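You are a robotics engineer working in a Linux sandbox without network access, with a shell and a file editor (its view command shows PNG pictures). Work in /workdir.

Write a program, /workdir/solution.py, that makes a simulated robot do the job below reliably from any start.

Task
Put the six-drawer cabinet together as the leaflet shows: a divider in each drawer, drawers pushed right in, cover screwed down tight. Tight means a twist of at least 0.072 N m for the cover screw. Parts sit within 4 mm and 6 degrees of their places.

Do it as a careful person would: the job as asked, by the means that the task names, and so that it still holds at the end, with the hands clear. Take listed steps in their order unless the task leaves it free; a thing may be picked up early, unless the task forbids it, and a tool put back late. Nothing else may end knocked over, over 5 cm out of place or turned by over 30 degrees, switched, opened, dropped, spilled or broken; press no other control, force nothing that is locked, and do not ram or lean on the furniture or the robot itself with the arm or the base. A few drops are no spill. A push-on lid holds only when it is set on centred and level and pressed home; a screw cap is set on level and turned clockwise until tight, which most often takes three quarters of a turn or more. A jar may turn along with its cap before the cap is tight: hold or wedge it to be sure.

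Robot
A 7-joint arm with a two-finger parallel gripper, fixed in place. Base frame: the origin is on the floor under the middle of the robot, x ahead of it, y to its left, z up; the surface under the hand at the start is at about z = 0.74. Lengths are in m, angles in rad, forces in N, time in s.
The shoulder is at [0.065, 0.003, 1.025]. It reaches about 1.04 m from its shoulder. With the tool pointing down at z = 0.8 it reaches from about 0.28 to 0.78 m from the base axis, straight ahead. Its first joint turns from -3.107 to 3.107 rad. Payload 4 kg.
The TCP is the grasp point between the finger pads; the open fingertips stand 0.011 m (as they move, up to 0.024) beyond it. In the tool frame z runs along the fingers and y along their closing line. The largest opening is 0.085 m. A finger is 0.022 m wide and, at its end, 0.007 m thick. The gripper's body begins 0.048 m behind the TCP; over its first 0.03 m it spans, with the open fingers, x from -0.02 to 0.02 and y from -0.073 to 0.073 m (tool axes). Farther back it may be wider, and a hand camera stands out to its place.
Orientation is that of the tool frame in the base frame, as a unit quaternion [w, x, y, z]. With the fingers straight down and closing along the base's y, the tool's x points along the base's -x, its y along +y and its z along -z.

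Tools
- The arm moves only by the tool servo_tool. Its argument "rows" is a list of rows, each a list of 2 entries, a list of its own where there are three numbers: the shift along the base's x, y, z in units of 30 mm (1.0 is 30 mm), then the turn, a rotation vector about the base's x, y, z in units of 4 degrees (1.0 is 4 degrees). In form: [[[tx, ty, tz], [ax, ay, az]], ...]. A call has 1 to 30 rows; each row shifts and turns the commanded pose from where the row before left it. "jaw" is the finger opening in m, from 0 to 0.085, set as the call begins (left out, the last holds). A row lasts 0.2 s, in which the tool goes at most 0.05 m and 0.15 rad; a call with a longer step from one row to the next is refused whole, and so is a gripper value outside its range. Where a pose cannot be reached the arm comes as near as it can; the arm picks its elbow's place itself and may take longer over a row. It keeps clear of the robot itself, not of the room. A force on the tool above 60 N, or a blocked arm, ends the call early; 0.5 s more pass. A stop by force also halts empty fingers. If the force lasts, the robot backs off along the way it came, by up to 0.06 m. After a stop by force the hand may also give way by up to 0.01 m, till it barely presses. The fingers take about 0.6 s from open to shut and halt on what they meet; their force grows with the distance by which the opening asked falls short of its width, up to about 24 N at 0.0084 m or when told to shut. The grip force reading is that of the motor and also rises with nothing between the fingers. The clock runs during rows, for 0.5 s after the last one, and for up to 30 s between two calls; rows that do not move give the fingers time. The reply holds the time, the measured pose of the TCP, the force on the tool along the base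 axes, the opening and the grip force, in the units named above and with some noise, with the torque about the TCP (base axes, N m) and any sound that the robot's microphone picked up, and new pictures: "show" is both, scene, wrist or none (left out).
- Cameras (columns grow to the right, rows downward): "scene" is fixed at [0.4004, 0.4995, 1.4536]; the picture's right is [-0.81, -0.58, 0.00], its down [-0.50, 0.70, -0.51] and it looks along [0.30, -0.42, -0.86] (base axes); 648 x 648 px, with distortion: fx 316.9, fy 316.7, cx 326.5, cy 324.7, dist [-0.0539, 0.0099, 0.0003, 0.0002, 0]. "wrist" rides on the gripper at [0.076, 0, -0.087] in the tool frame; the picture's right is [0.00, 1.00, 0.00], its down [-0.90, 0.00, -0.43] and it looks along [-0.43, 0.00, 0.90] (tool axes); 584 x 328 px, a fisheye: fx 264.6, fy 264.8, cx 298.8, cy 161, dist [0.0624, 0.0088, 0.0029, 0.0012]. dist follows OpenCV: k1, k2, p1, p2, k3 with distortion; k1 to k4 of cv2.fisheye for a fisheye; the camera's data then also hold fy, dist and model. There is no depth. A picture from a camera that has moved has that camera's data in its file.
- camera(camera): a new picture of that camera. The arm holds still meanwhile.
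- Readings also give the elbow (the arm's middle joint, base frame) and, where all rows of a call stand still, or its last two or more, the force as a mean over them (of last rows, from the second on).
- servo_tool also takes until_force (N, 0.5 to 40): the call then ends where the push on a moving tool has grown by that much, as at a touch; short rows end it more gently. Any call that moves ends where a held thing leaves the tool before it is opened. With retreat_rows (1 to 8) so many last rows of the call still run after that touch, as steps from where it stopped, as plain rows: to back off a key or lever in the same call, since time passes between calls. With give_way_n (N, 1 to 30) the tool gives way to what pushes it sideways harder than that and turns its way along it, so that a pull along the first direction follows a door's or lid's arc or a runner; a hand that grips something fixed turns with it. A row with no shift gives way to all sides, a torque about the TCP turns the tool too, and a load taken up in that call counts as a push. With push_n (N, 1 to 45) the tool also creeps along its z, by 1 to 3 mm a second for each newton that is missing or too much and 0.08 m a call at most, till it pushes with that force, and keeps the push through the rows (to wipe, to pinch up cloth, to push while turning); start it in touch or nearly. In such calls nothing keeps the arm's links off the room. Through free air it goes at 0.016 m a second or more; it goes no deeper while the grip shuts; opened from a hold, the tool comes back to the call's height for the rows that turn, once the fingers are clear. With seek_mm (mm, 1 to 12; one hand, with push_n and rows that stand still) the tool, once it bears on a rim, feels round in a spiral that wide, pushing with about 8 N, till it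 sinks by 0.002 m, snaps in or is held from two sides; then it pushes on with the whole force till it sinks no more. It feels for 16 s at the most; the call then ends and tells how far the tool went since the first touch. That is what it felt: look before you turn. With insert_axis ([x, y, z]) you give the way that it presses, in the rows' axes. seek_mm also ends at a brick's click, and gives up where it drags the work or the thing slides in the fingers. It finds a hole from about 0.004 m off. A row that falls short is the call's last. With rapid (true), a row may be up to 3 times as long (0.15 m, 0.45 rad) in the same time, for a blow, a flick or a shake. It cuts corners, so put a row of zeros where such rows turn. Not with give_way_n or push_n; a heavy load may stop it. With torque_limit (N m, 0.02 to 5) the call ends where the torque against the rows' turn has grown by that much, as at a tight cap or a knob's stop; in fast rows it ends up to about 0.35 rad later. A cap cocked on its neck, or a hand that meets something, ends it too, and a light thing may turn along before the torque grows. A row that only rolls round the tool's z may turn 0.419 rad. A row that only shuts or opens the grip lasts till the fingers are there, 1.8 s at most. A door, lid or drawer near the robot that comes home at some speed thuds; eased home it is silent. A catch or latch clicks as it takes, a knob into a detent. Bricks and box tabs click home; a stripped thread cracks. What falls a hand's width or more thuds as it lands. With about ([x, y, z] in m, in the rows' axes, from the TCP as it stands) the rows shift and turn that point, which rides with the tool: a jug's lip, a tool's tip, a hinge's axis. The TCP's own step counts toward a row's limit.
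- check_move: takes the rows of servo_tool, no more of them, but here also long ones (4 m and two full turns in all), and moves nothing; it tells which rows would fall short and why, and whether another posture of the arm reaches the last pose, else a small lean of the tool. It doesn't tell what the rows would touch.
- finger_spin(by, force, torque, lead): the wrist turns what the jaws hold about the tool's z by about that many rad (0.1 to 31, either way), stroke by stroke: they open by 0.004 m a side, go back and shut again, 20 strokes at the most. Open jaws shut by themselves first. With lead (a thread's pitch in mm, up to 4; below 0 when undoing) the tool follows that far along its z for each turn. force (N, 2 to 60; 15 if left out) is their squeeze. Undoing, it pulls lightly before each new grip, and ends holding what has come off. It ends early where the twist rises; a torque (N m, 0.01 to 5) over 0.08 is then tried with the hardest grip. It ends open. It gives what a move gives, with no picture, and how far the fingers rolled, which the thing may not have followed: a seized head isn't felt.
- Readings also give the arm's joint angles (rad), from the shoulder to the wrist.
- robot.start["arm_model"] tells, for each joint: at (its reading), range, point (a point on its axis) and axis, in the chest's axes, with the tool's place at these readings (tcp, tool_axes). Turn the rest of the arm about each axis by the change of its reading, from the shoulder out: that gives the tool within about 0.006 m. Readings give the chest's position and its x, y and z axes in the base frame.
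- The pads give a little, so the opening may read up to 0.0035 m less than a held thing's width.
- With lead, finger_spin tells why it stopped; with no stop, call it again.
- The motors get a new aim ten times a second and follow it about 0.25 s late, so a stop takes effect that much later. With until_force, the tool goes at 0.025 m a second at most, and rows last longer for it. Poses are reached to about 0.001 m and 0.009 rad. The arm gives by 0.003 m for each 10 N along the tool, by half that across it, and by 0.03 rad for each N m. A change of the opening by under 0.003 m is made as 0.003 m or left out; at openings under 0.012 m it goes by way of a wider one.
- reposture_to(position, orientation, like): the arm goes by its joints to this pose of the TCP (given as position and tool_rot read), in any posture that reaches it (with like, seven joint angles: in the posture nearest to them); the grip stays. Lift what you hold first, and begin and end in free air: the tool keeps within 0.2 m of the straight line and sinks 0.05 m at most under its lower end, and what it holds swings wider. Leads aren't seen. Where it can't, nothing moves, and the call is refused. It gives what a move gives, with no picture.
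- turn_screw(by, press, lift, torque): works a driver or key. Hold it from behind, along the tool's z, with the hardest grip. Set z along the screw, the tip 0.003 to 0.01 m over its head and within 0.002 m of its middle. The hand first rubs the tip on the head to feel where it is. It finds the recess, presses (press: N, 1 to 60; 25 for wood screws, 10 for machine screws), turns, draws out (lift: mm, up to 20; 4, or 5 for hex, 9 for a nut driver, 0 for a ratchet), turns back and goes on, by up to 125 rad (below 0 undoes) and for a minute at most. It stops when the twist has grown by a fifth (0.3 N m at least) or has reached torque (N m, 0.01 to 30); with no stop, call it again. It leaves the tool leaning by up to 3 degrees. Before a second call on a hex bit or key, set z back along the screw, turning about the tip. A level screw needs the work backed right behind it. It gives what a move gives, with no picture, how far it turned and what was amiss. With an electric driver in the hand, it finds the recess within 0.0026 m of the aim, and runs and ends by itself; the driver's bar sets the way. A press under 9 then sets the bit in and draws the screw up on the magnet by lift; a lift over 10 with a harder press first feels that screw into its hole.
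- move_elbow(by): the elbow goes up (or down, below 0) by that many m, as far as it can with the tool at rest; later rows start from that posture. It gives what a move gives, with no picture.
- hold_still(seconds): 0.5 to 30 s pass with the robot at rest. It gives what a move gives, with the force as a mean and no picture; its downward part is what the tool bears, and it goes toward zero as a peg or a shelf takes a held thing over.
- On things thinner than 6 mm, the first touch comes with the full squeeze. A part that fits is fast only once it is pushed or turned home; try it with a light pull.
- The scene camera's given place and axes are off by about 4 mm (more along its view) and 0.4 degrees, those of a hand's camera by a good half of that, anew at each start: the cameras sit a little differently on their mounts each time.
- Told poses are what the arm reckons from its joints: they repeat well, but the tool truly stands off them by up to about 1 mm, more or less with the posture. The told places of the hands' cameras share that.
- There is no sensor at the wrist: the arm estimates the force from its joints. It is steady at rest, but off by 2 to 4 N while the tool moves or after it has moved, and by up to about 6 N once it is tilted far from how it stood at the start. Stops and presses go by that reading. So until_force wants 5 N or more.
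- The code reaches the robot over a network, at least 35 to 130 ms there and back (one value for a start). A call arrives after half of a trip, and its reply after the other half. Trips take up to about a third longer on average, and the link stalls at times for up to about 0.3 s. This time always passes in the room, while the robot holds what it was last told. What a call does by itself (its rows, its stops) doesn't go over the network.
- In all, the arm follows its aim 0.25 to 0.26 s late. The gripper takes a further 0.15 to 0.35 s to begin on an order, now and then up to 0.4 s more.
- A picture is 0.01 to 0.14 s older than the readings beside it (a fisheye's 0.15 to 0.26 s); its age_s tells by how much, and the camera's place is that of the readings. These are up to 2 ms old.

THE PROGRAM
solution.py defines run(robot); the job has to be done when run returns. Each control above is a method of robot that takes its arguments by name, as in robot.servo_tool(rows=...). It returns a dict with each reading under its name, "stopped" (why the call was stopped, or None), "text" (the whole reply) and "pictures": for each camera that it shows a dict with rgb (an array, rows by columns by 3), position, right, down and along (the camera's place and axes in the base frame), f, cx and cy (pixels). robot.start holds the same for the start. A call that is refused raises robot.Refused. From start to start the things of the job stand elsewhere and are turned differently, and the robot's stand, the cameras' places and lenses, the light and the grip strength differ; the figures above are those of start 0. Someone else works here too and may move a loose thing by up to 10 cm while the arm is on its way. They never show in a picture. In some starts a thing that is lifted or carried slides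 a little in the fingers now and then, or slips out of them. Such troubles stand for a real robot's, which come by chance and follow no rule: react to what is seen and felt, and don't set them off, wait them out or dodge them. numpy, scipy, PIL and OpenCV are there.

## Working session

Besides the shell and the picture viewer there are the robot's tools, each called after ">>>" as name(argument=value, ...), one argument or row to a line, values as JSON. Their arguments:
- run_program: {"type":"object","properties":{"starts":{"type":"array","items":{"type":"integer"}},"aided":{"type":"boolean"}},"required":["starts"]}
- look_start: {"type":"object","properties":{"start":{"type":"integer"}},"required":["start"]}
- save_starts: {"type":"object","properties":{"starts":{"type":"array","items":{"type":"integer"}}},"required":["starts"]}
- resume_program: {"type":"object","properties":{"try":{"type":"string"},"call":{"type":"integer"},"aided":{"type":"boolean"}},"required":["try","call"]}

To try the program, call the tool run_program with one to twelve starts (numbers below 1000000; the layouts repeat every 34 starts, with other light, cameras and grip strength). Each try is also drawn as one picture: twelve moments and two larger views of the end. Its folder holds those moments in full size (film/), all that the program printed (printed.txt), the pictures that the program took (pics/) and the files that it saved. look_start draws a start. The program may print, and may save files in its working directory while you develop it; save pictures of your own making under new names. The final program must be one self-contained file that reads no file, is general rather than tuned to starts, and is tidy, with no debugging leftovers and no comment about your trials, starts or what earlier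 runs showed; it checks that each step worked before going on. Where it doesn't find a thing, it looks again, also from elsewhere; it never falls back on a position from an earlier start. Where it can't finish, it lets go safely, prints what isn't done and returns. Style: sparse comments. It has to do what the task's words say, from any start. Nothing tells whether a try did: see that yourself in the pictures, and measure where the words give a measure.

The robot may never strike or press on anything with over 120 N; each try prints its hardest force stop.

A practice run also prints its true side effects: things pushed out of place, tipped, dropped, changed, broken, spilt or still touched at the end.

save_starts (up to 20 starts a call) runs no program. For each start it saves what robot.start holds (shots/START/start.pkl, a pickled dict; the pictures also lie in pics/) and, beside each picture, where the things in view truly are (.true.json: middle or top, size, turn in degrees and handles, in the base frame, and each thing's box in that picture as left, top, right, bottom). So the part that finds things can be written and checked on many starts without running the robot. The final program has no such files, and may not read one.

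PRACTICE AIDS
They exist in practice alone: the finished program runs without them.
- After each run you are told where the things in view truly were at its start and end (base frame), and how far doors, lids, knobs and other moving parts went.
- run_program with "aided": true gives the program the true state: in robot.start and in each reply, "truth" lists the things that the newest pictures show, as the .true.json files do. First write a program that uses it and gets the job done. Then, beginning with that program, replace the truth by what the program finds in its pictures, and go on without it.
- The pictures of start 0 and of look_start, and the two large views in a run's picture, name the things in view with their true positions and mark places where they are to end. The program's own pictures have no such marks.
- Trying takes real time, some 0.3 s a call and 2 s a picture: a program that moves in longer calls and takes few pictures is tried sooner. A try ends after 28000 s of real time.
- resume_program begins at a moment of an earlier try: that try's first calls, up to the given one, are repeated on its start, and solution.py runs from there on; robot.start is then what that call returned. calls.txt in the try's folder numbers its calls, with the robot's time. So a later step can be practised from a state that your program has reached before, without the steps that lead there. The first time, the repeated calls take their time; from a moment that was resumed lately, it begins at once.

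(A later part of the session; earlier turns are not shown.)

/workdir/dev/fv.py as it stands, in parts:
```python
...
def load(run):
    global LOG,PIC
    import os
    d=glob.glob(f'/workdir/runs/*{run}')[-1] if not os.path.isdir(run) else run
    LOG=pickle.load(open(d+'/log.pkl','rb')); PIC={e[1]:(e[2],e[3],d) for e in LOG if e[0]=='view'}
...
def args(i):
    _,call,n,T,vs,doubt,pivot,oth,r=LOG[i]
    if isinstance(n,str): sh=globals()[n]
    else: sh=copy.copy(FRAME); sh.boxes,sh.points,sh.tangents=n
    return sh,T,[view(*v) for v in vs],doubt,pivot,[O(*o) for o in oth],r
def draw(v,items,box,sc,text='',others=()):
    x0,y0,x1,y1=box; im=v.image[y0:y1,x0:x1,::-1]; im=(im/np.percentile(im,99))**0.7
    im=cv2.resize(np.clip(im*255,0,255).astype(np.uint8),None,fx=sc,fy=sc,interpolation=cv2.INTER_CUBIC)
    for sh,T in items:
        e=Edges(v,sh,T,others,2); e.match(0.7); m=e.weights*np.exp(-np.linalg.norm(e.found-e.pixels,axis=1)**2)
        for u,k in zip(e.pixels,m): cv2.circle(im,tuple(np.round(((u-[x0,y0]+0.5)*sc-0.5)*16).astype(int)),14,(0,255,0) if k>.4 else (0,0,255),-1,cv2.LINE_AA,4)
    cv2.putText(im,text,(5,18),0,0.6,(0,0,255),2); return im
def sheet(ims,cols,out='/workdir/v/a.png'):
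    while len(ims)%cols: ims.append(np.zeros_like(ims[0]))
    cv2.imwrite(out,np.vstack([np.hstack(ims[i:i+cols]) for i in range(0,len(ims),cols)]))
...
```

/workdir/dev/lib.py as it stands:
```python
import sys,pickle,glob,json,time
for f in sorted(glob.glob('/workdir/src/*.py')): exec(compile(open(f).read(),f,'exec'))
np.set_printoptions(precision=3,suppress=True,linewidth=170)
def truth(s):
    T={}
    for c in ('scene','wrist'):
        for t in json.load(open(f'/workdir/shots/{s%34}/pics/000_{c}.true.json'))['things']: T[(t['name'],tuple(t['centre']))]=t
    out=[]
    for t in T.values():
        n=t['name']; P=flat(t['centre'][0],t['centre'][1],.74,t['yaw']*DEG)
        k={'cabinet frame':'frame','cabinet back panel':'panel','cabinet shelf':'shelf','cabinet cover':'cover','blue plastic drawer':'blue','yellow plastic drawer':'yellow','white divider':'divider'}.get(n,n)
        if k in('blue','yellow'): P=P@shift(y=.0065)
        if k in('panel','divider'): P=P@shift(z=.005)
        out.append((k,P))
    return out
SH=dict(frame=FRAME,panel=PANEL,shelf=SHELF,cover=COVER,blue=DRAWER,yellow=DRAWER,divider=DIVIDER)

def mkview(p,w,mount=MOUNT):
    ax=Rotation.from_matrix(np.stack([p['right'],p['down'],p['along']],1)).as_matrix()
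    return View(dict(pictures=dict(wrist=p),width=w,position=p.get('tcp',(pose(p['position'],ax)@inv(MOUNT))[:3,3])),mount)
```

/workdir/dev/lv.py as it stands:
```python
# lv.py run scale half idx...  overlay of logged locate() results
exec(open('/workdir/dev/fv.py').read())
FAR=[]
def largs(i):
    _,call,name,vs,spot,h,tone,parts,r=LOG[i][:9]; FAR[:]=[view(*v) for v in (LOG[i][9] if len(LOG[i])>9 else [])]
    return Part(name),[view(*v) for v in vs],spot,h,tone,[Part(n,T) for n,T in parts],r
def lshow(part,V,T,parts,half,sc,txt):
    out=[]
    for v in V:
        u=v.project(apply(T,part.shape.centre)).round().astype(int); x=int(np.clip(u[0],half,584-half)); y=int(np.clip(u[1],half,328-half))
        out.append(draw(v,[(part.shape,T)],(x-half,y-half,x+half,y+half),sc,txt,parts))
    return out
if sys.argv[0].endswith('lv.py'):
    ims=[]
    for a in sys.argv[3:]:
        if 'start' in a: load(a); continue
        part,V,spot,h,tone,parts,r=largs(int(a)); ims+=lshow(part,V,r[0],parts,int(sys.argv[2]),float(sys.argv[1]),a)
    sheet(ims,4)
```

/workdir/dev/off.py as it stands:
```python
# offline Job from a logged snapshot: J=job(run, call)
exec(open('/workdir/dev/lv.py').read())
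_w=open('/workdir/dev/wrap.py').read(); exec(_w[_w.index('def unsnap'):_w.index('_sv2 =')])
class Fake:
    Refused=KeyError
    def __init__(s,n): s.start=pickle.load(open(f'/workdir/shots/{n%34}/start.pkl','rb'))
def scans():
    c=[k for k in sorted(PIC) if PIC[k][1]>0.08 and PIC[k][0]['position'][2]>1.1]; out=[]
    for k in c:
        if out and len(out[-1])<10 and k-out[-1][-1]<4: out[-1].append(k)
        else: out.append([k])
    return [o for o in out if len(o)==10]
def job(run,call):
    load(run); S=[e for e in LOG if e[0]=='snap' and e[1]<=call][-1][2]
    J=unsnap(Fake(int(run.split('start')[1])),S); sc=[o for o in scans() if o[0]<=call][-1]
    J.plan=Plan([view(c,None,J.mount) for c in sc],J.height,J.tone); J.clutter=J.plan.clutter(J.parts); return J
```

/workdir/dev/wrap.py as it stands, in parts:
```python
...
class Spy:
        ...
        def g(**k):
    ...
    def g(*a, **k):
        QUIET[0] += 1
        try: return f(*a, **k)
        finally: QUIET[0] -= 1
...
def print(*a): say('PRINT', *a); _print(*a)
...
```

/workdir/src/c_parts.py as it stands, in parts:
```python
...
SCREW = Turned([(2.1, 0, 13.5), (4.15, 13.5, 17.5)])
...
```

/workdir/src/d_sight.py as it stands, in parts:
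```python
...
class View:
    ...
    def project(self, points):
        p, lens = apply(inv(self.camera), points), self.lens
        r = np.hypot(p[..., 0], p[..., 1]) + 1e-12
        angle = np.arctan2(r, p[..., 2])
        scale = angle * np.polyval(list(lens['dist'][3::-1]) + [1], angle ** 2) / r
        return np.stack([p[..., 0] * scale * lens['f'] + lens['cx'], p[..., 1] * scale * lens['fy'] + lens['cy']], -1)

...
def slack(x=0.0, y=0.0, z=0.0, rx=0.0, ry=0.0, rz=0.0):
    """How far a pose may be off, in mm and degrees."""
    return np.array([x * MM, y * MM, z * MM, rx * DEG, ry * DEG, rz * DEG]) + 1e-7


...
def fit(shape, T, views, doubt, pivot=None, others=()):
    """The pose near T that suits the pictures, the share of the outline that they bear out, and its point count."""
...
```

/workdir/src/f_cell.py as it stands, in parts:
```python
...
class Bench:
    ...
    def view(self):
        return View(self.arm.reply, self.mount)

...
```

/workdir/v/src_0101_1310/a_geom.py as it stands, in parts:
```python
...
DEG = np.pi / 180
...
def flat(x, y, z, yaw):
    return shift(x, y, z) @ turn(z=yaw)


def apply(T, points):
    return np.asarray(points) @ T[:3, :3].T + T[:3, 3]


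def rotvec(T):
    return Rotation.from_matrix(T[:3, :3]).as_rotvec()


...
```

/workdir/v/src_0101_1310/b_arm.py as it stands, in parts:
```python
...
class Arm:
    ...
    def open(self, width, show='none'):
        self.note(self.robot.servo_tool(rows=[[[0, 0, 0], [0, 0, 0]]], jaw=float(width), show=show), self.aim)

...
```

```bash
cd /workdir; dev/r.sh '039*'
```

```text
== 039_start1
[bac] T39:158 T46:158 T52:158 [blu] [blu] [blu] 
 114 ! servo_tool z156 stopped in row 7: the held thing left the tool; the comma 
 114 !! insert the blue drawer has slipped out 
 130 LOCATE 387 blue drawer at [436.1, 218.3, 756.6] up [0.0, 0.0, 1.0] merit 0.67 [blu] [div] [div] [div] <196 push_in blue drawer> [she] [yel] [yel] <266 transfer yellow drawer 0 w52 c0.09 (0, 255, 1)> [yel] [yel] 
 283 ! servo_tool z159 stopped in row 10: the held thing left the tool; the comm 
 283 !! insert the yellow drawer has slipped out 
 299 LOCATE 939 yellow drawer at [532.1, 294.7, 756.0] up [-0.0, 0.01, 1.0] merit 0.70 [yel] [div] [div] [div] <375 push_in yellow drawer> <380 push_in yellow drawer> [cov] ly0.84 <430 transfer screw 0 w8 c0.24 (0, 195, 0)> [scr] ly0.78 ly0.84 [scr] ly0.83 taps5 h7.9 s14.9 h6.1 s14.9 h4.2 s14.9 h3.5 s6.99 h3.2 s6.99 ly0.74 ly0.76 <554 transfer screw 0 w17 c0.48 (2, 180, 1)> [scr] ly0.59 
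 557 !! take the screw is not where it was ly0.76 <588 transfer screw 0 w17 c0.47 (2, 180, 1)> [scr] ly0.65 
 591 !! take the screw is not where it was ly0.74 ly0.74 ly0.79 <628 transfer screw 0 w17 c0.48 (2, 180, 1)> [scr] ly0.6 
 631 !! take the screw is not where it was ly0.79 <662 transfer screw 0 w8 c0.28 (0, 180, 0)> [scr] ly0.74 
 664 !! take the screw has come to lie awkwardly ly0.78 <682 transfer screw 0 w8 c0.36 (0, 180, 1)> [scr] ly0.65 
 687 !! take the screw is not where it was ly0.73 <718 transfer screw 0 w17 c0.61 (2, 180, 1)> [scr] ly0.85 
 721 !! take the screw is not where it was ly0.77 <752 transfer screw 0 w8 c0.36 (0, 180, 1)> [scr] ly0.64 
 757 !! take the screw is not where it was ly0.77 <786 transfer screw 0 w8 c0.28 (0, 180, 0)> [scr] ly0.74 ly0.79 [scr] ly0.83 taps9 h7.9 s14.9 h6.0 s14.9 h4.1 s14.9 h3.1 s2.56! h3.1 s2.56! 
  926  2972 PRINT The cabinet is assembled. 
  926  2972 cpu 292 MB 423
== 039_start2
[bac] [blu] [blu] [blu] [div] [div] [div] [she] [yel] [yel] [yel] T202:128 [div] [div] T241:95 [div] [cov] 
 268 ! servo_tool z165 stopped in row 4: the held thing left the tool; the comma 
 268 !! insert the cover has slipped out 
 283 LOCATE 942 cover at [440.2, -259.6, 760.4] up [-0.0, -0.02, 1.0] merit 0.88 <283 transfer cover 0 w12 c0.15 (0, 180, 1)> [cov] [cov] [scr] taps2 h8.0 s14.4 h5.7 s14.6 h4.3 s14.6 h3.3 s6.99 h3.2 s6.99 ly0.69 ly0.87 [scr] ly0.8 taps19 
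 550 !! feel_in the screw does not go in <550 lay_down> T553:35 ly0.82 [scr] taps3 h7.6 s14.9 h6.0 s14.9 h3.7 s14.9 h2.9 s6.99 h3.0 s6.99 
  670  1936 PRINT The cabinet is assembled. 
  670  1936 cpu 72 MB 428
== 039_start29
[bac] T36:95 [blu] 
 44 !! take the blue drawer is not taken 
 61 LOCATE 182 blue drawer at [484.9, 317.5, 756.1] up [-0.0, 0.01, 1.0] merit 0.68 [blu] [blu] <105 transfer blue drawer 0 w3 c0.15 (4, 255, 1)> [blu] [blu] [div] [div] [div] [she] [yel] [yel] <246 transfer yellow drawer 0 w52 c0.12 (0, 255, 1)> [yel] [yel] 
 262 ! servo_tool z76 stopped in row 5: the held thing left the tool; the comman 
 262 !! take the yellow drawer has slipped out 
 279 LOCATE 883 yellow drawer at [588.4, 373.3, 756.4] up [-0.0, 0.0, 1.0] merit 0.63 [yel] [div] T309:98 [div] [div] [cov] [scr] taps2 h7.8 s14.8 h6.0 s14.8 h4.3 s14.8 h3.3 s6.99 h3.4 s6.99 ly0.76 <463 transfer screw 0 w8 c0.33 (0, 165, 1)> [scr] ly0.77 ly0.84 [scr] ly0.85 taps2 h8.1 s14.9 h5.9 s14.9 h3.9 s14.9 h3.2 s6.99 h3.2 s6.99 
  555  1932 PRINT The cabinet is assembled. 
  555  1932 cpu 102 MB 421
== 039_start30
[bac] [blu] 
 42 !! take the blue drawer is not where it was [blu] [blu] <100 transfer blue drawer 0 w3 c0.09 (5, 195, 0)> [blu] [blu] [div] [div] [div] [she] [yel] T204:128 [yel] <244 transfer yellow drawer 0 w3 c0.12 (6, 210, 0)> [yel] [yel] [div] T284:95 [div] [div] T320:95 [cov] 
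 333 ! servo_tool z165 stopped in row 5: the held thing left the tool; the comma 
 333 !! insert the cover has slipped out 
 350 LOCATE 1128 cover at [425.6, -151.6, 760.6] up [-0.0, -0.01, 1.0] merit 0.90 <354 push_in yellow drawer> [cov] [scr] taps1 h8.0 s14.9 h6.3 s14.9 h4.4 s14.9 h3.4 s6.99 h3.4 s6.99 ly0.72 ly0.88 [scr] ly0.86 taps1 h8.0 s14.9 h6.1 s12.3 h4.7 s14.9 h3.5 s6.99 h3.4 s6.99 
  583  1918 PRINT The cabinet is assembled. 
  583  1918 cpu 84 MB 441
== 039_start31
<15 transfer frame 0 w60 c0.30 (0, 285, 0)> [fra] [bac] [blu] [blu] <98 transfer blue drawer 0 w3 c0.12 (6, 210, 1)> [blu] [blu] [div] [div] [div] [she] [yel] T231:126 [yel] <275 transfer yellow drawer 0 w3 c0.12 (5, 210, 0)> [yel] [yel] [div] [div] [div] [cov] [scr] taps1 h8.3 s14.6 h6.5 s14.6 h4.5 s14.6 h3.0 s6.99 h3.5 s6.99 ly0.83 [scr] ly0.85 taps1 h7.8 s14.6 h5.9 s14.6 h4.1 s14.6 h3.1 s6.99 h3.2 s6.99 
  581  1813 PRINT The cabinet is assembled. 
  581  1813 cpu 74 MB 287
== 039_start33
[bac] [blu] [blu] [blu] [div] [div] [div] [she] T171:120 [yel] [yel] <226 transfer yellow drawer 0 w3 c0.15 (6, 210, 0)> [yel] [yel] [div] T266:94 [div] [div] [cov] [scr] taps9 h7.6 s14.9 h5.8 s14.9 h3.8 s14.9 h2.7 s6.99 h2.8 s6.99 ly0.78 <459 transfer screw 0 w8 c0.32 (0, 165, 1)> [scr] ly0.83 ly0.78 [scr] ly0.47 
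 475 !! take the screw is not where it was ly0.65 ly0.63 ly0.62 ly0.72 <516 transfer screw 0 w8 c0.36 (0, 180, 0)> [scr] ly0.8 ly0.79 [scr] ly0.84 taps3 h8.1 s14.9 h6.2 s14.9 h4.1 s14.9 h3.3 s6.99 h3.3 s6.99 
  612  1930 PRINT The cabinet is assembled. 
  612  1930 cpu 107 MB 301
```

```bash
cd /workdir; awk '($1>=550 && $1<=557) || ($1>=586 && $1<=591) || ($1>=682 && $1<=687) || ($1>=718 && $1<=721)' runs/039_start1/log.txt | cut -c1-100 | grep -v 'specks\|found'; awk '($1>=472 && $1<=475)' runs/039_start33/log.txt | cut -c1-100
```

```text
 551  1570    lying [0.6476, -0.476] -165 0.74
 551  1570    fit 1677 SCREW (0.6 0.4 0.0 | -0.0 0.0 0.2) 0.51/96
 551  1570    fit 1678 SCREW (-0.5 4.8 -0.0 | -0.0 -0.0 -0.0) 0.37/83
 554  1590    lying [0.6771, 0.024] -165 0.76
 554  1590    fit 1687 SCREW (0.1 0.7 -0.0 | -0.0 0.0 0.4) 0.58/106
 554  1590    fit 1688 SCREW (-0.9 -1.6 -0.0 | 0.0 0.0 -0.0) 0.51/98
 554  1590 fetch screw 
 554  1590 transfer screw 0 w17 c0.48 (2, 180, 1) 
 554  1590 take screw w17 c0.48 (2, 180, 1)
 555  1605    lying [0.6655, 0.0275] 80 0.59
 555  1605    fit 1692 SCREW (-0.7 1.1 -0.0 | -0.0 -0.0 -0.7) 0.73/53
 555  1605    fit 1693 SCREW (-0.2 -0.7 -0.0 | -0.0 0.0 0.0) 0.49/49
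 555  1605    fit 1694 SCREW (-0.7 1.1 -0.0 | -0.0 -0.0 -0.7) 0.73/53
 557  1608    fit 1700 SCREW (-0.0 0.0 0.0 | -0.0 0.0 -0.0) 0.00/0
 557  1608   MISHAP in take the screw is not where it was
 557  1608 recover 
 588  1706    lying [0.6761, 0.024] -160 0.76
 588  1706    fit 1793 SCREW (-0.0 0.6 -0.0 | -0.0 0.0 -0.8) 0.70/91
 588  1706    fit 1794 SCREW (-6.6 -5.5 -0.0 | 0.0 -0.0 -0.0) 0.42/101
 588  1706 fetch screw 
 588  1706 transfer screw 0 w17 c0.47 (2, 180, 1) 
 588  1706 take screw w17 c0.47 (2, 180, 1)
 589  1732    lying [0.672, 0.0346] -80 0.65
 589  1732    fit 1798 SCREW (-0.6 0.5 -0.0 | -0.0 -0.0 -0.2) 0.61/40
 589  1732    fit 1799 SCREW (-0.4 -0.3 -0.0 | -0.0 0.0 0.2) 0.33/30
 589  1732    fit 1800 SCREW (-0.6 0.5 -0.0 | -0.0 -0.0 -0.2) 0.61/40
 591  1735    fit 1806 SCREW (0.0 0.0 0.0 | -0.0 -0.0 -0.0) 0.00/0
 591  1735   MISHAP in take the screw is not where it was
 591  1735 recover 
 682  2078    lying [0.6761, 0.024] -165 0.78
 682  2078    fit 2090 SCREW (0.2 0.6 -0.0 | -0.0 -0.0 -1.5) 0.71/106
 682  2078    fit 2091 SCREW (-4.5 1.9 -0.0 | -0.0 -0.0 -0.0) 0.48/96
 682  2078 fetch screw 
 682  2078 transfer screw 0 w8 c0.36 (0, 180, 1) 
 682  2078 take screw w8 c0.36 (0, 180, 1)
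 685  2109    lying [0.6645, 0.0376] -80 0.65
 685  2109    fit 2099 SCREW (0.5 0.6 0.0 | -0.0 0.0 -2.4) 0.68/54
 685  2109    fit 2100 SCREW (0.0 -1.0 -0.0 | 0.0 -0.0 -0.3) 0.32/48
 685  2109    fit 2101 SCREW (0.5 0.6 0.0 | -0.0 0.0 -2.4) 0.68/54
 687  2112    fit 2107 SCREW (-0.0 -0.0 0.0 | -0.0 -0.0 -0.0) 0.00/0
 687  2112   MISHAP in take the screw is not where it was
 687  2112 recover 
 718  2210    lying [0.6761, 0.0245] -170 0.73
 718  2210    fit 2200 SCREW (-0.5 0.1 -0.0 | 0.0 -0.0 0.4) 0.64/106
 718  2210    fit 2201 SCREW (-2.8 1.6 0.0 | 0.0 0.0 -0.0) 0.49/95
 718  2210 fetch screw 
 718  2210 transfer screw 0 w17 c0.61 (2, 180, 1) 
 718  2210 take screw w17 c0.61 (2, 180, 1)
 719  2226    lying [0.6756, 0.0245] -165 0.85
 719  2226    fit 2205 SCREW (0.1 0.2 -0.0 | 0.0 0.0 0.1) 0.71/52
 719  2226    fit 2206 SCREW (0.5 0.4 0.0 | -0.0 -0.0 -1.3) 0.70/52
 719  2226    fit 2207 SCREW (0.1 0.2 -0.0 | 0.0 0.0 0.1) 0.71/52
 721  2229    fit 2213 SCREW (0.0 0.0 0.0 | -0.0 -0.0 0.0) 0.00/0
 721  2229   MISHAP in take the screw is not where it was
 721  2229 recover 
 473  1294    lying [0.7015, 0.0504] 105 0.78
 473  1294    fit 1428 SCREW (-0.1 0.2 -0.0 | 0.0 0.0 -0.8) 0.73/52
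 473  1294    fit 1429 SCREW (-0.2 0.2 -0.0 | 0.0 -0.0 0.3) 0.73/52
 473  1294    fit 1430 SCREW (-0.2 0.2 -0.0 | 0.0 -0.0 0.3) 0.73/52
 473  1294 take screw w8 c0.72 None
 475  1304    lying [0.6898, 0.0541] -95 0.47
 475  1304    fit 1436 SCREW (-0.0 -0.1 0.0 | 0.0 0.0 0.0) 0.01/53
 475  1304    fit 1437 SCREW (-0.2 -0.2 0.0 | -0.0 -0.0 -0.1) 0.04/53
 475  1304    fit 1438 SCREW (-0.2 -0.2 0.0 | -0.0 -0.0 -0.1) 0.04/53
 475  1304   MISHAP in take the screw is not where it was
 475  1304 recover 
```

```bash
cd /workdir; python dev/fv.py 039_start1 1.0 2 full 1694 1700 2101 2107; cp v/a.png v/b.png; python dev/fv.py 039_start33 1.0 2 full 1430 1438; python -c "
import cv2,numpy as np
cv2.imwrite('v/a.png',np.vstack([cv2.imread('v/b.png'),cv2.imread('v/a.png')]))"
```

```text
(no output)
```

View /workdir/v/a.png

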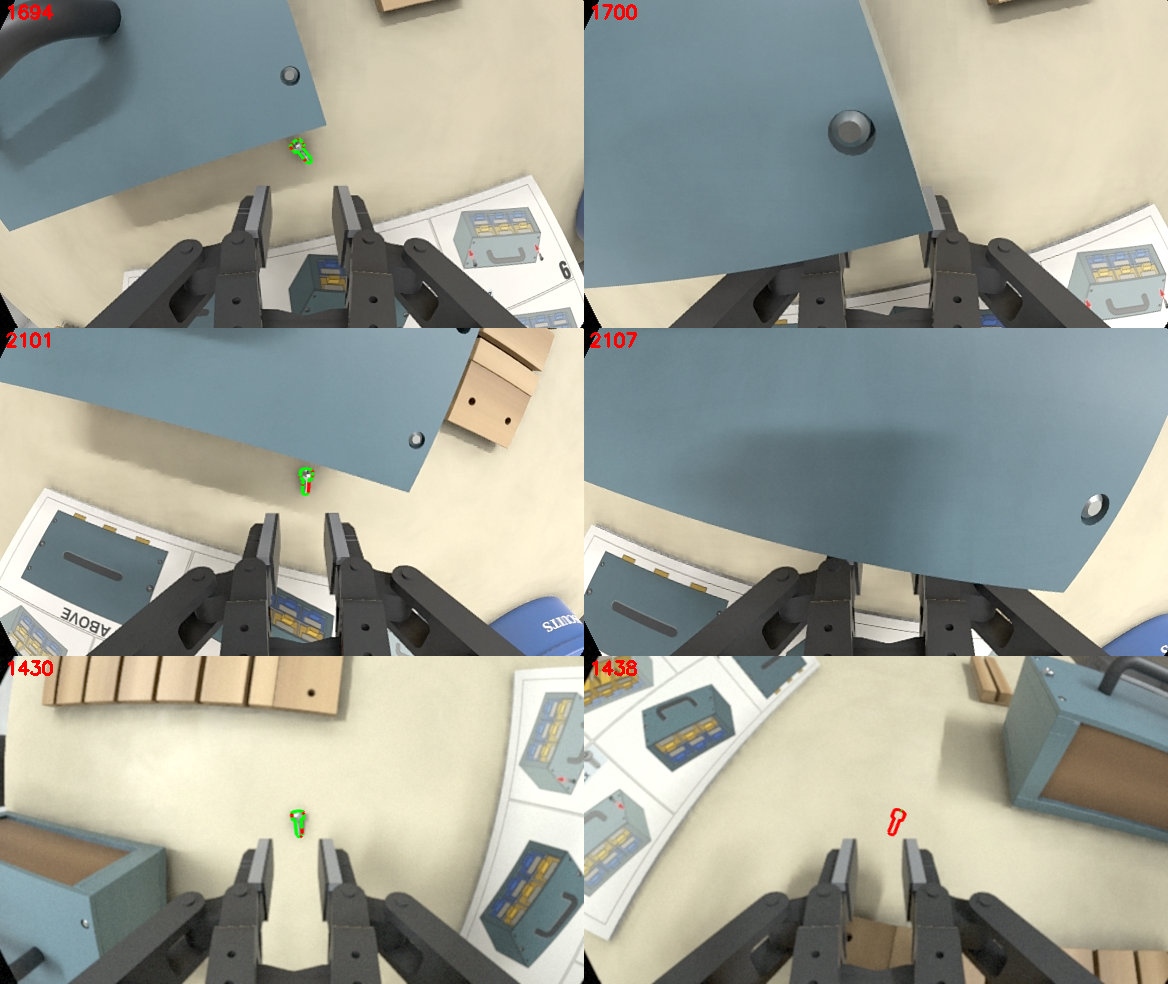

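```bash
cd /workdir; awk '($1>=425 && $1<=556)' runs/039_start2/log.txt | grep -v 'whole\|specks\|found' | cut -c1-80 | awk '/feel_in/{p=1} p' | sed 's/  */ /g' | cut -d' ' -f2,4- | tr '\n' ';' | cut -c1-4200; cat > /tmp/t.py <<'EOF'
exec(open('/workdir/dev/off.py').read())
load('039_start2'); last=None
for e in LOG:
    if e[0]=='truth' and (420<e[1]<552):
        for t in e[2]:
            if t['name']=='cover screw' and t['centre'][2]<0.8435 and t['centre'][2]>0.828:
                s=(t['centre'],t['tilt'])
                if s!=last: print(e[1],*s,end='; ')
                last=s
print([ (t['centre'],t['yaw']) for e in LOG if e[0]=='truth' and 500<e[1]<503 for t in e[2] if t['name']=='cabinet cover'])
EOF
echo; python /tmp/t.py | cut -c1-2500
```

```text
434 feel_in cover ;435 fit 1378 SCREW (-0.0 -0.2 -0.0 | 0.1 0.3 0.0) 0.44/43;435 fit 1380 COVER (0.0 -0.0 -0.0 | 0.0 0.0 -0.0) 0.94/168;437 touch row 8: z127.4;438 fit 1389 COVER (-0.0 -0.0 0.0 | -0.0 0.0 0.0) 0.91/149;438 fit 1390 SCREW (0.6 0.4 0.0 | 0.2 0.9 0.0) 0.53/48;447 settle 0.69 -> 0.14 in 8;448 touch row 6: z127.2;450 settle 0.36 -> 0.27 in 1;451 touch row 6: z127.2;452 settle 0.19 -> 0.19 in 0;453 touch row 6: z127.3;464 settle 0.41 -> 0.60 in 10;465 touch row 6: z127.1;470 settle 0.47 -> 0.04 in 4;471 touch row 6: z127.3;473 settle 0.34 -> 0.17 in 1;474 touch row 6: z127.4;485 settle 0.85 -> 0.71 in 10;486 touch row 7: z127.2;487 settle 0.27 -> 0.27 in 0;488 touch row 6: z127.0;489 settle 0.19 -> 0.19 in 0;490 touch row 5: z127.1;491 settle 0.21 -> 0.21 in 0;492 touch row 6: z127.1;496 settle 0.70 -> 0.21 in 3;497 touch row 6: z127.2;508 settle 0.92 -> 1.16 in 10;509 touch row 6: z127.2;516 settle 0.57 -> 0.24 in 6;517 touch row 6: z127.4;528 settle 0.51 -> 0.33 in 10;529 touch row 5: z127.2;531 settle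 0.79 -> 0.17 in 1;532 touch row 5: z127.3;536 settle 0.45 -> 0.15 in 3;537 touch row 6: z127.0;543 settle 0.77 -> 0.24 in 5;544 touch row 6: z127.1;549 settle 0.70 -> 0.27 in 4;550 touch row 7: z127.2;550 MISHAP in feel_in the screw does not go in;550 recover ;550 lay_down;553 touch row 2: z35.1;553 release ;

[([0.599, 0.009, 0.848], 28.0), ([0.599, 0.009, 0.848], 28.0)]
```

```bash
cd /workdir; awk '($1>=425 && $1<=434)' runs/039_start2/log.txt | grep -v 'whole\|specks\|found' | cut -c1-80; I=$(awk '($1>=425 && $1<=434) && /fit .* SCREW/{print $4}' runs/039_start2/log.txt | tail -2); python dev/fv.py 039_start2 4 3 240,130,360,250 $I 1378 1390 c434 c435
```

```text
 426  1248    lying [0.7035, 0.1929] 115 0.87
 426  1248    fit 1349 SCREW (0.1 0.2 0.0 | 0.0 -0.0 0.9) 0.68/86
 426  1248    fit 1350 SCREW (-2.5 2.3 -0.0 | -0.0 -0.0 -0.0) 0.41/82
 426  1248 take screw w8 c0.72 None
 428  1259    lying [0.7035, 0.1939] 115 0.8
 428  1259    fit 1356 SCREW (-1.5 0.6 -0.0 | -0.0 -0.0 0.3) 0.67/53
 428  1259    fit 1357 SCREW (-1.7 -0.2 -0.0 | 0.0 -0.0 0.3) 0.68/53
 428  1259    fit 1358 SCREW (-1.7 -0.2 -0.0 | 0.0 -0.0 0.3) 0.68/53
 430  1262    fit 1364 SCREW (0.8 0.6 0.0 | -0.0 0.0 -0.7) 0.56/55
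 431  1263    settle 0.40 -> 0.40 in 0
 433  1266    fit 1372 SCREW (-1.4 0.2 -0.1 | -0.3 -1.1 -0.0) 0.50/44
 434  1268 feel_in cover Traceback (most recent call last):
  File "/workdir/dev/fv.py", line 34, in <module>
    if a[0]=='c': ims.append(draw(view(int(a[1:])),[],box,sc,a))
                                  ~~~~^^^^^^^^^^^^
  File "/workdir/dev/fv.py", line 9, in view
    p,w,d=PIC[call]; p=dict(p); f=sorted(glob.glob(d+'/pics/*_wrist.png'),key=lambda x:int(x.split('/')[-1].split('_')[0])); calls=sorted(PIC)
          ~~~^^^^^^
KeyError: 434
```

```bash
cd /workdir; python dev/fv.py 039_start2 4 4 255,130,345,250 1364 1372 1378 1390 c430 c433 c435 c438
```

```text
(no output)
```

View /workdir/v/a.png

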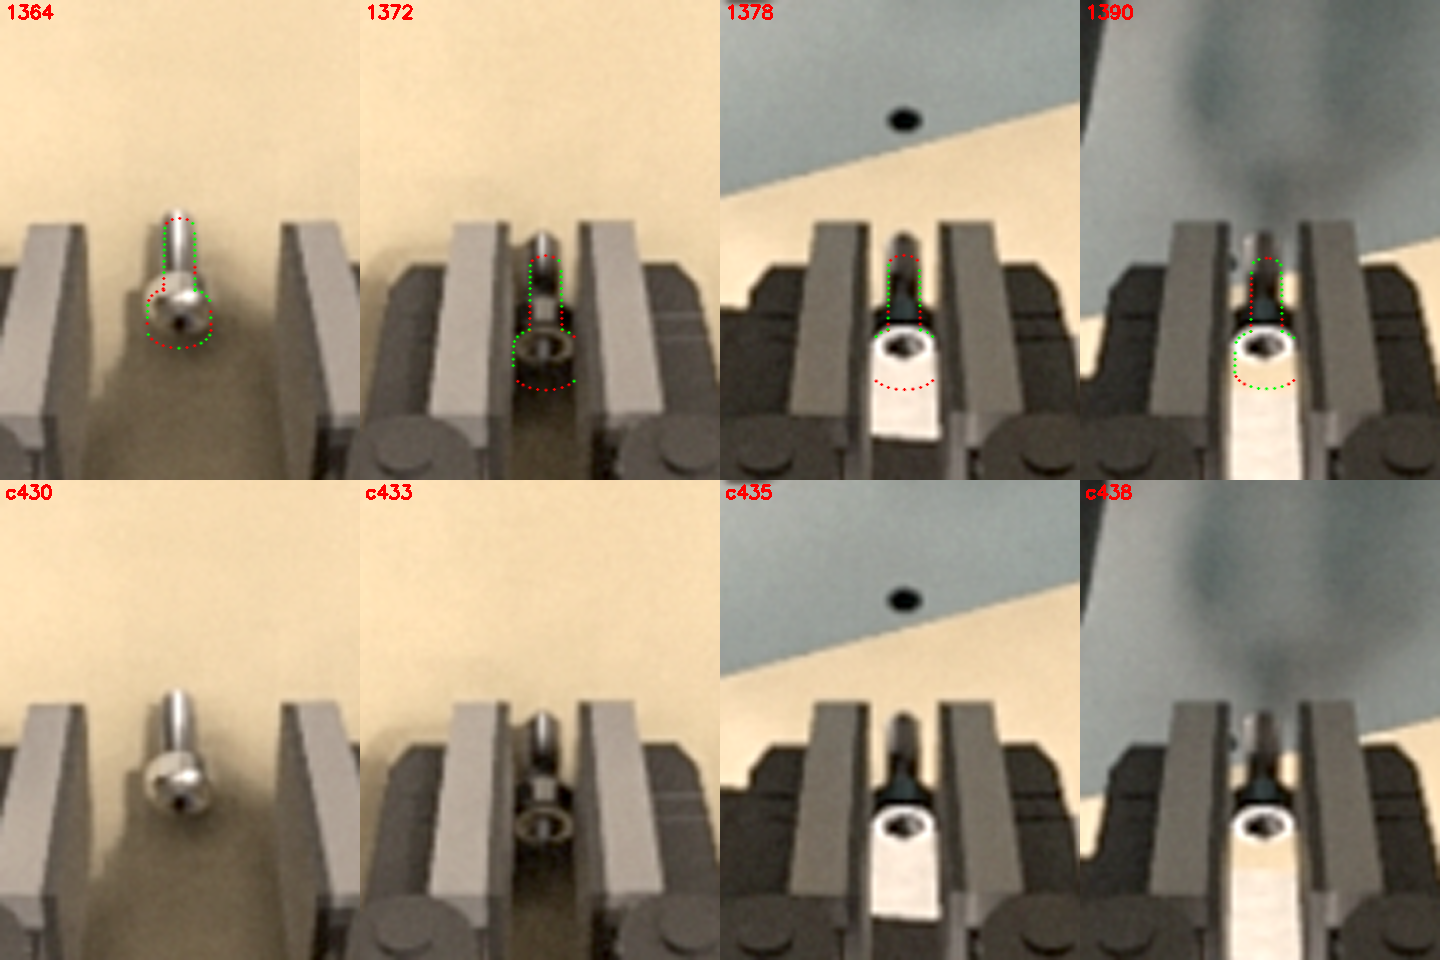

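```bash
cd /workdir; cat > /tmp/t.py <<'EOF'
exec(open('/workdir/dev/off.py').read())
import collections,re,os
M=collections.Counter()
for d in sorted(glob.glob('runs/03[6-9]*')):
    load(d); g=[e[4]['grasp_force'] for e in LOG if e[0]=='call' and e[3].get('jaw')==0 and 0.007<e[4]['width']<0.0105]
    print(d[5:],round(np.median(g),1) if g else None,end='; ')
    for e in LOG:
        if e[0]=='call' and e[2]=='finger_spin': M[(e[3].get('torque'),e[4]['stopped'])]+=1; k=e[4]
print(); print(*M.most_common(),sep='\n'); print(list(k))
EOF
python /tmp/t.py; grep -l -i screwdriver shots/*/pics/*scene.true.json | wc -l; ls shots/0 shots/0/pics; ls runs | tr '\n' ' ' | cut -c1-900
```

```text
036_start15 31.5; 036_start16 43.7; 036_start17 41.1; 036_start18 25.7; 037_start19 37.8; 037_start20 36.6; 037_start21 34.8; 037_start22 None; 037_start23 28.9; 037_start24 31.6; 038_start22 37.9; 038_start25 32.7; 038_start26 34.6; 038_start27 37.6; 038_start28 30.8; 038_start32 36.0; 039_start1 44.0; 039_start2 30.2; 039_start29 37.0; 039_start30 30.8; 039_start31 31.8; 039_start33 29.2; 
((0.2, None), 156)
((0.1, None), 39)
((0.2, 'the twist at the wrist rose to the torque asked for'), 3)
((0.2, 'it turns too hard, or the strokes slip, at about 0.18 N m'), 2)
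((0.2, 'the grip shut on nothing'), 2)
((0.2, 'it turns too hard, or the strokes slip, at about 0.05 N m'), 1)
((0.1, 'the jaws are shut, and hold nothing'), 1)
((0.2, 'it turns too hard, or the strokes slip, at about 0.12 N m'), 1)
((0.2, 'it turns too hard, or the strokes slip, at about 0.03 N m'), 1)
((0.2, 'it turns too hard, or the strokes slip, at about 0.19 N m'), 1)
['stopped', 'time', 'position', 'tool_rot', 'force', 'mean force', 'torque', 'width', 'grasp_force', 'joint angles', 'elbow', 'chest position', 'chest axes', 'fingers rolled', 'strokes']
0
shots/0:
pics
start.pkl

shots/0/pics:
000_scene.json
000_scene.png
000_scene.true.json
000_wrist.json
000_wrist.png
000_wrist.true.json
002_start1 004_start0 005_start0 006_start0 006_start1 006_start2 006_start3 006_start4 006_start5 007_start2 008_start2 009_start0 010_start0 010_start2 011_start0 011_start1 012_start0 013_start0 014_start0 015_start0 016_start0 017_start0 018_start0 019_start0 020_start0 021_start0 022_start0 022_start1 023_start0 024_start0 024_start1 025_start0 025_start3 026_start4 026_start5 027_start6 027_start7 027_start8 027_start9 028_start7 028_start8 029_start10 029_start7 029_start8 029_start9 030_start8 031_start8 032_start8 033_start8 034_start11 034_start12 034_start13 034_start14 035_start45 035_start46 035_start47 035_start48 036_start15 036_start16 036_start17 036_start18 037_start19 037_start20 037_start21 037_start22 037_start23 037_start24 038_start22 038_start25 038_start26 038_start27 038_start28 038_start32 039_start1 039_start2 039_start29 039_start30 039_start31 039_start33 
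```

```bash
cd /workdir; cat > /tmp/t.py <<'EOF'
exec(open('/workdir/dev/off.py').read())
best=[]
for run in ('038_start22','039_start1','039_start33','038_start26'):
    load(run); L=[t for e in LOG if e[0]=='truth' for t in e[2] if t['name']=='leaflet']
    if not L: continue
    L=L[0]; F=flat(*L['centre'][:2],0.741,L['yaw']*DEG); print(run,L)
    P=apply(F,[(x,y,0) for x in (-.14,0,.14) for y in (-.09,.09)])
    for c,(p,w,d) in PIC.items():
        cam=np.array(p['position']); ax=np.stack([p['right'],p['down'],p['along']],1); q=(P-cam)@ax; ang=np.arctan2(np.hypot(q[:,0],q[:,1]),q[:,2]); uv=q[:,:2]/np.hypot(q[:,0],q[:,1])[:,None]*ang[:,None]*265+[292,164]
        ok=((uv[:,0]>0)&(uv[:,0]<584)&(uv[:,1]>0)&(uv[:,1]<290)).sum(); best.append((ok,-np.linalg.norm(q,axis=1).mean(),run,c,F))
ims=[]
for ok,_,run,c,F in sorted(best,key=lambda b:b[:2])[::-1][:40:20]:
    load(run); v=view(c); g=np.stack(np.mgrid[0.13:-0.13:-0.0004,-0.18:0.18:0.0004],-1)[...,::-1]
    ims.append(np.uint8(np.clip(cv2.remap(v.image,np.float32(v.project(apply(F,np.dstack([g,0*g[...,0]])))),None,cv2.INTER_CUBIC),0,255))[...,::-1])
sheet(ims,2)
EOF
python /tmp/t.py | cut -c1-200
```

```text
Traceback (most recent call last):
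  File "/tmp/t.py", line 15, in <module>
    sheet(ims,2)
    ~~~~~^^^^^^^
  File "<string>", line 30, in sheet
ValueError: need at least one array to concatenate
```

```bash
cd /workdir; cat > /tmp/t.py <<'EOF'
exec(open('/workdir/dev/off.py').read())
best=[]
for run,L in (('039_start1',(0.85,-0.002,0.85)),('038_start26',(0.807,-0.035,0.85)),('038_start32',(0.828,0.053,0.85)),('038_start27',(0.857,-0.091,0.85)),('039_start2',(0.894,0.044,0.85))):
    load(run)
    for c,(p,w,d) in PIC.items():
        q=(np.array(L)-p['position'])@np.stack([p['right'],p['down'],p['along']],1)
        best.append((np.hypot(0.5*np.arctan2(q[0],q[2]),np.arctan2(q[1],q[2])+0.1),run,c))
ims=[]
for _,run,c in sorted(best)[:4]:
    load(run); ims.append(draw(view(c),[],(0,0,584,328),1.3,run+' %d'%c))
sheet(ims,2)
EOF
python /tmp/t.py | cut -c1-200
```

```text
(no output)
```

View /workdir/v/a.png

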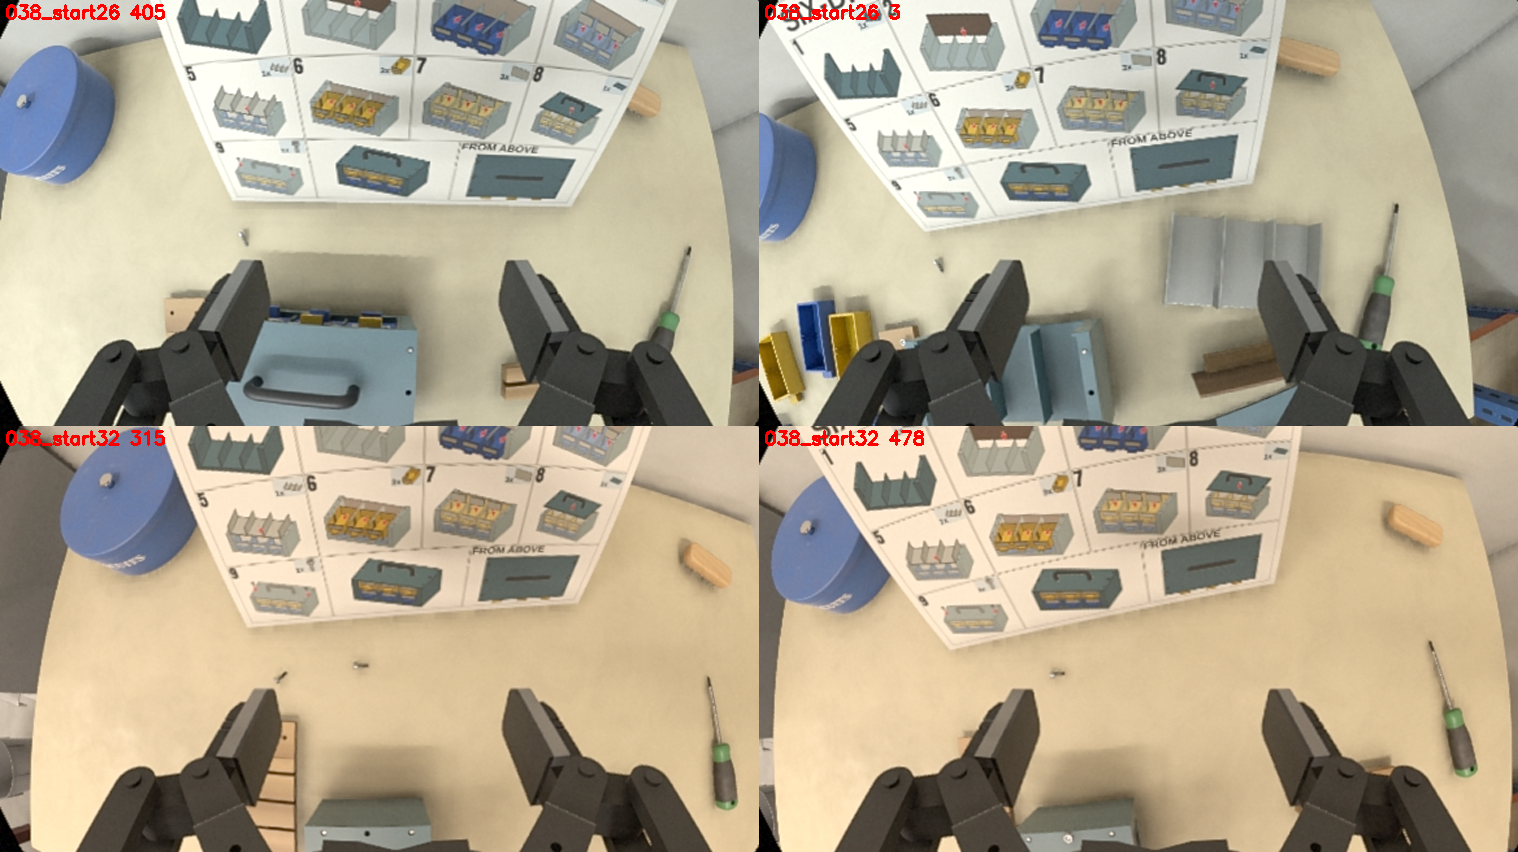

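```bash
cd /workdir; cat > /tmp/t.py <<'EOF'
exec(open('/workdir/dev/off.py').read())
six=lambda D:'(%.1f %.1f %.1f|%.1f %.1f)'%(*(D[:3,3]*1e3),*rotvec(D)[:2]/DEG)
K={'held':(slack(1.5,0.7,0.5,1.5,3),slack(5,0.7,0.5,1.5,3)),'tap':(slack(2.5,1,0,1.5,5),slack(6,1,0,1.5,5)),'close':(slack(1.5,1.5,0.3,rz=2),slack(3.5,3.5,0.3,rz=2))}
n=0; shares=[]; ims=[]
for d in sorted(glob.glob('runs/03[6-9]*')):
    load(d)
    for i,e in enumerate(LOG):
        if e[0]=='fit' and e[2]=='SCREW':
            for k,(a,b) in K.items():
                if np.allclose(e[5],a):
                    sh,T,vs,_,pv,oth,r=args(i); w=fit(sh,T,vs,b,pv,oth); n+=1; shares.append(r[1])
                    dd=np.linalg.norm(w[0][:3,3]-r[0][:3,3])
                    if dd>0.0009 or r[1]<0.5:
                        print(len(ims)//2,d[5:8],d[-2:],i,e[1],k,'%.2f/%d'%r[1:],'wide %.2f/%d'%w[1:],'d%.1f'%(dd*1e3))
                        u=np.rint(vs[0].project(apply(r[0],SCREW.centre))).astype(int).clip(30,[550,295]); bx=(u[0]-20,u[1]-30,u[0]+20,u[1]+30)
                        ims+=[draw(vs[0],[(sh,q[0])],bx,3,str(len(ims)//2)) for q in (r,w)]
print(n,np.percentile(shares,[5,25,50,75]).round(2)); sheet(ims,12)
EOF
python /tmp/t.py | cut -c1-200
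```

```text
0 036 15 1975 666 close 0.60/51 wide 0.55/51 d3.3
1 036 16 2210 743 held 0.65/43 wide 0.59/44 d1.0
2 036 17 2081 686 close 0.78/35 wide 0.83/35 d1.3
3 036 18 1845 607 close 0.46/55 wide 0.47/55 d3.5
4 036 18 1972 650 close 0.44/55 wide 0.44/55 d0.0
5 037 19 1346 421 close 0.39/52 wide 0.37/51 d0.1
6 037 19 1402 443 close 0.43/52 wide 0.43/51 d0.0
7 037 19 1454 463 close 0.47/25 wide 0.50/25 d0.3
8 037 19 1657 536 held 0.49/47 wide 0.48/47 d0.1
9 037 20 2519 821 close 0.31/52 wide 0.43/54 d6.4
10 037 21 2092 673 close 0.64/48 wide 0.66/47 d1.2
11 037 21 2990 984 close 0.62/55 wide 0.67/54 d1.7
12 037 21 3026 996 close 0.54/53 wide 0.54/53 d2.0
13 037 21 3064 1009 close 0.50/55 wide 0.58/55 d1.7
14 037 21 3072 1012 held 0.60/35 wide 0.60/35 d3.1
15 037 21 3092 1018 tap 0.44/22 wide 0.64/21 d4.1
16 037 21 3122 1031 tap 0.59/29 wide 0.72/28 d6.9
17 037 21 3266 1101 tap 0.66/27 wide 0.56/28 d4.2
18 037 21 3316 1124 tap 0.60/28 wide 0.49/28 d4.4
19 037 23 1504 491 close 0.50/52 wide 0.46/51 d3.9
20 037 24 1393 433 held 0.68/47 wide 0.76/47 d1.3
21 037 24 1405 436 tap 0.66/47 wide 0.60/49 d6.1
22 038 26 1297 419 close 0.63/54 wide 0.64/53 d1.2
23 038 26 1335 432 close 0.55/55 wide 0.50/54 d3.7
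24 038 27 1083 332 held 0.79/22 wide 0.78/24 d1.7
25 038 27 1466 479 close 0.57/39 wide 0.44/39 d3.2
26 039 t1 1364 433 close 0.67/50 wide 0.64/50 d1.4
27 039 t1 1700 557 close 0.00/0 wide 0.00/0 d0.0
28 039 t1 1806 591 close 0.00/0 wide 0.00/0 d0.0
29 039 t1 1932 631 close 0.00/0 wide 0.00/0 d0.0
30 039 t1 2107 687 close 0.00/0 wide 0.00/0 d0.0
31 039 t1 2213 721 close 0.00/0 wide 0.00/0 d0.0
32 039 t1 2323 757 close 0.00/0 wide 0.00/0 d0.0
33 039 t2 1364 430 close 0.56/55 wide 0.67/55 d3.1
34 039 t2 1372 433 held 0.50/44 wide 0.80/45 d4.3
35 039 t2 1378 435 held 0.44/43 wide 0.72/43 d3.6
36 039 t2 1743 595 held 0.72/42 wide 0.75/45 d1.1
37 039 29 1218 378 held 0.56/42 wide 0.56/42 d3.4
38 039 33 1402 462 close 0.62/54 wide 0.59/55 d2.8
226 [0.45 0.62 0.71 0.76]
```

```bash
cd /workdir && ls && wc -l src/*.py && cat build.sh
```

```text
build.sh
dev
pics
runs
shots
solution.py
src
start0
v
   197 src/a_geom.py
   155 src/b_arm.py
   209 src/c_parts.py
   408 src/d_sight.py
   125 src/e_map.py
   600 src/f_cell.py
   297 src/g_job.py
  1991 total
#!/bin/bash
# build.sh final | dev [extra.py]
cd /workdir
if [ "$1" = final ]; then cat src/*.py > solution.py; else (cat src/*.py; echo "VERBOSE = ${V:-0}"; cat dev/wrap.py $2) > solution.py; fi
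python -c "import ast;ast.parse(open('solution.py').read())" && wc -l solution.py
```

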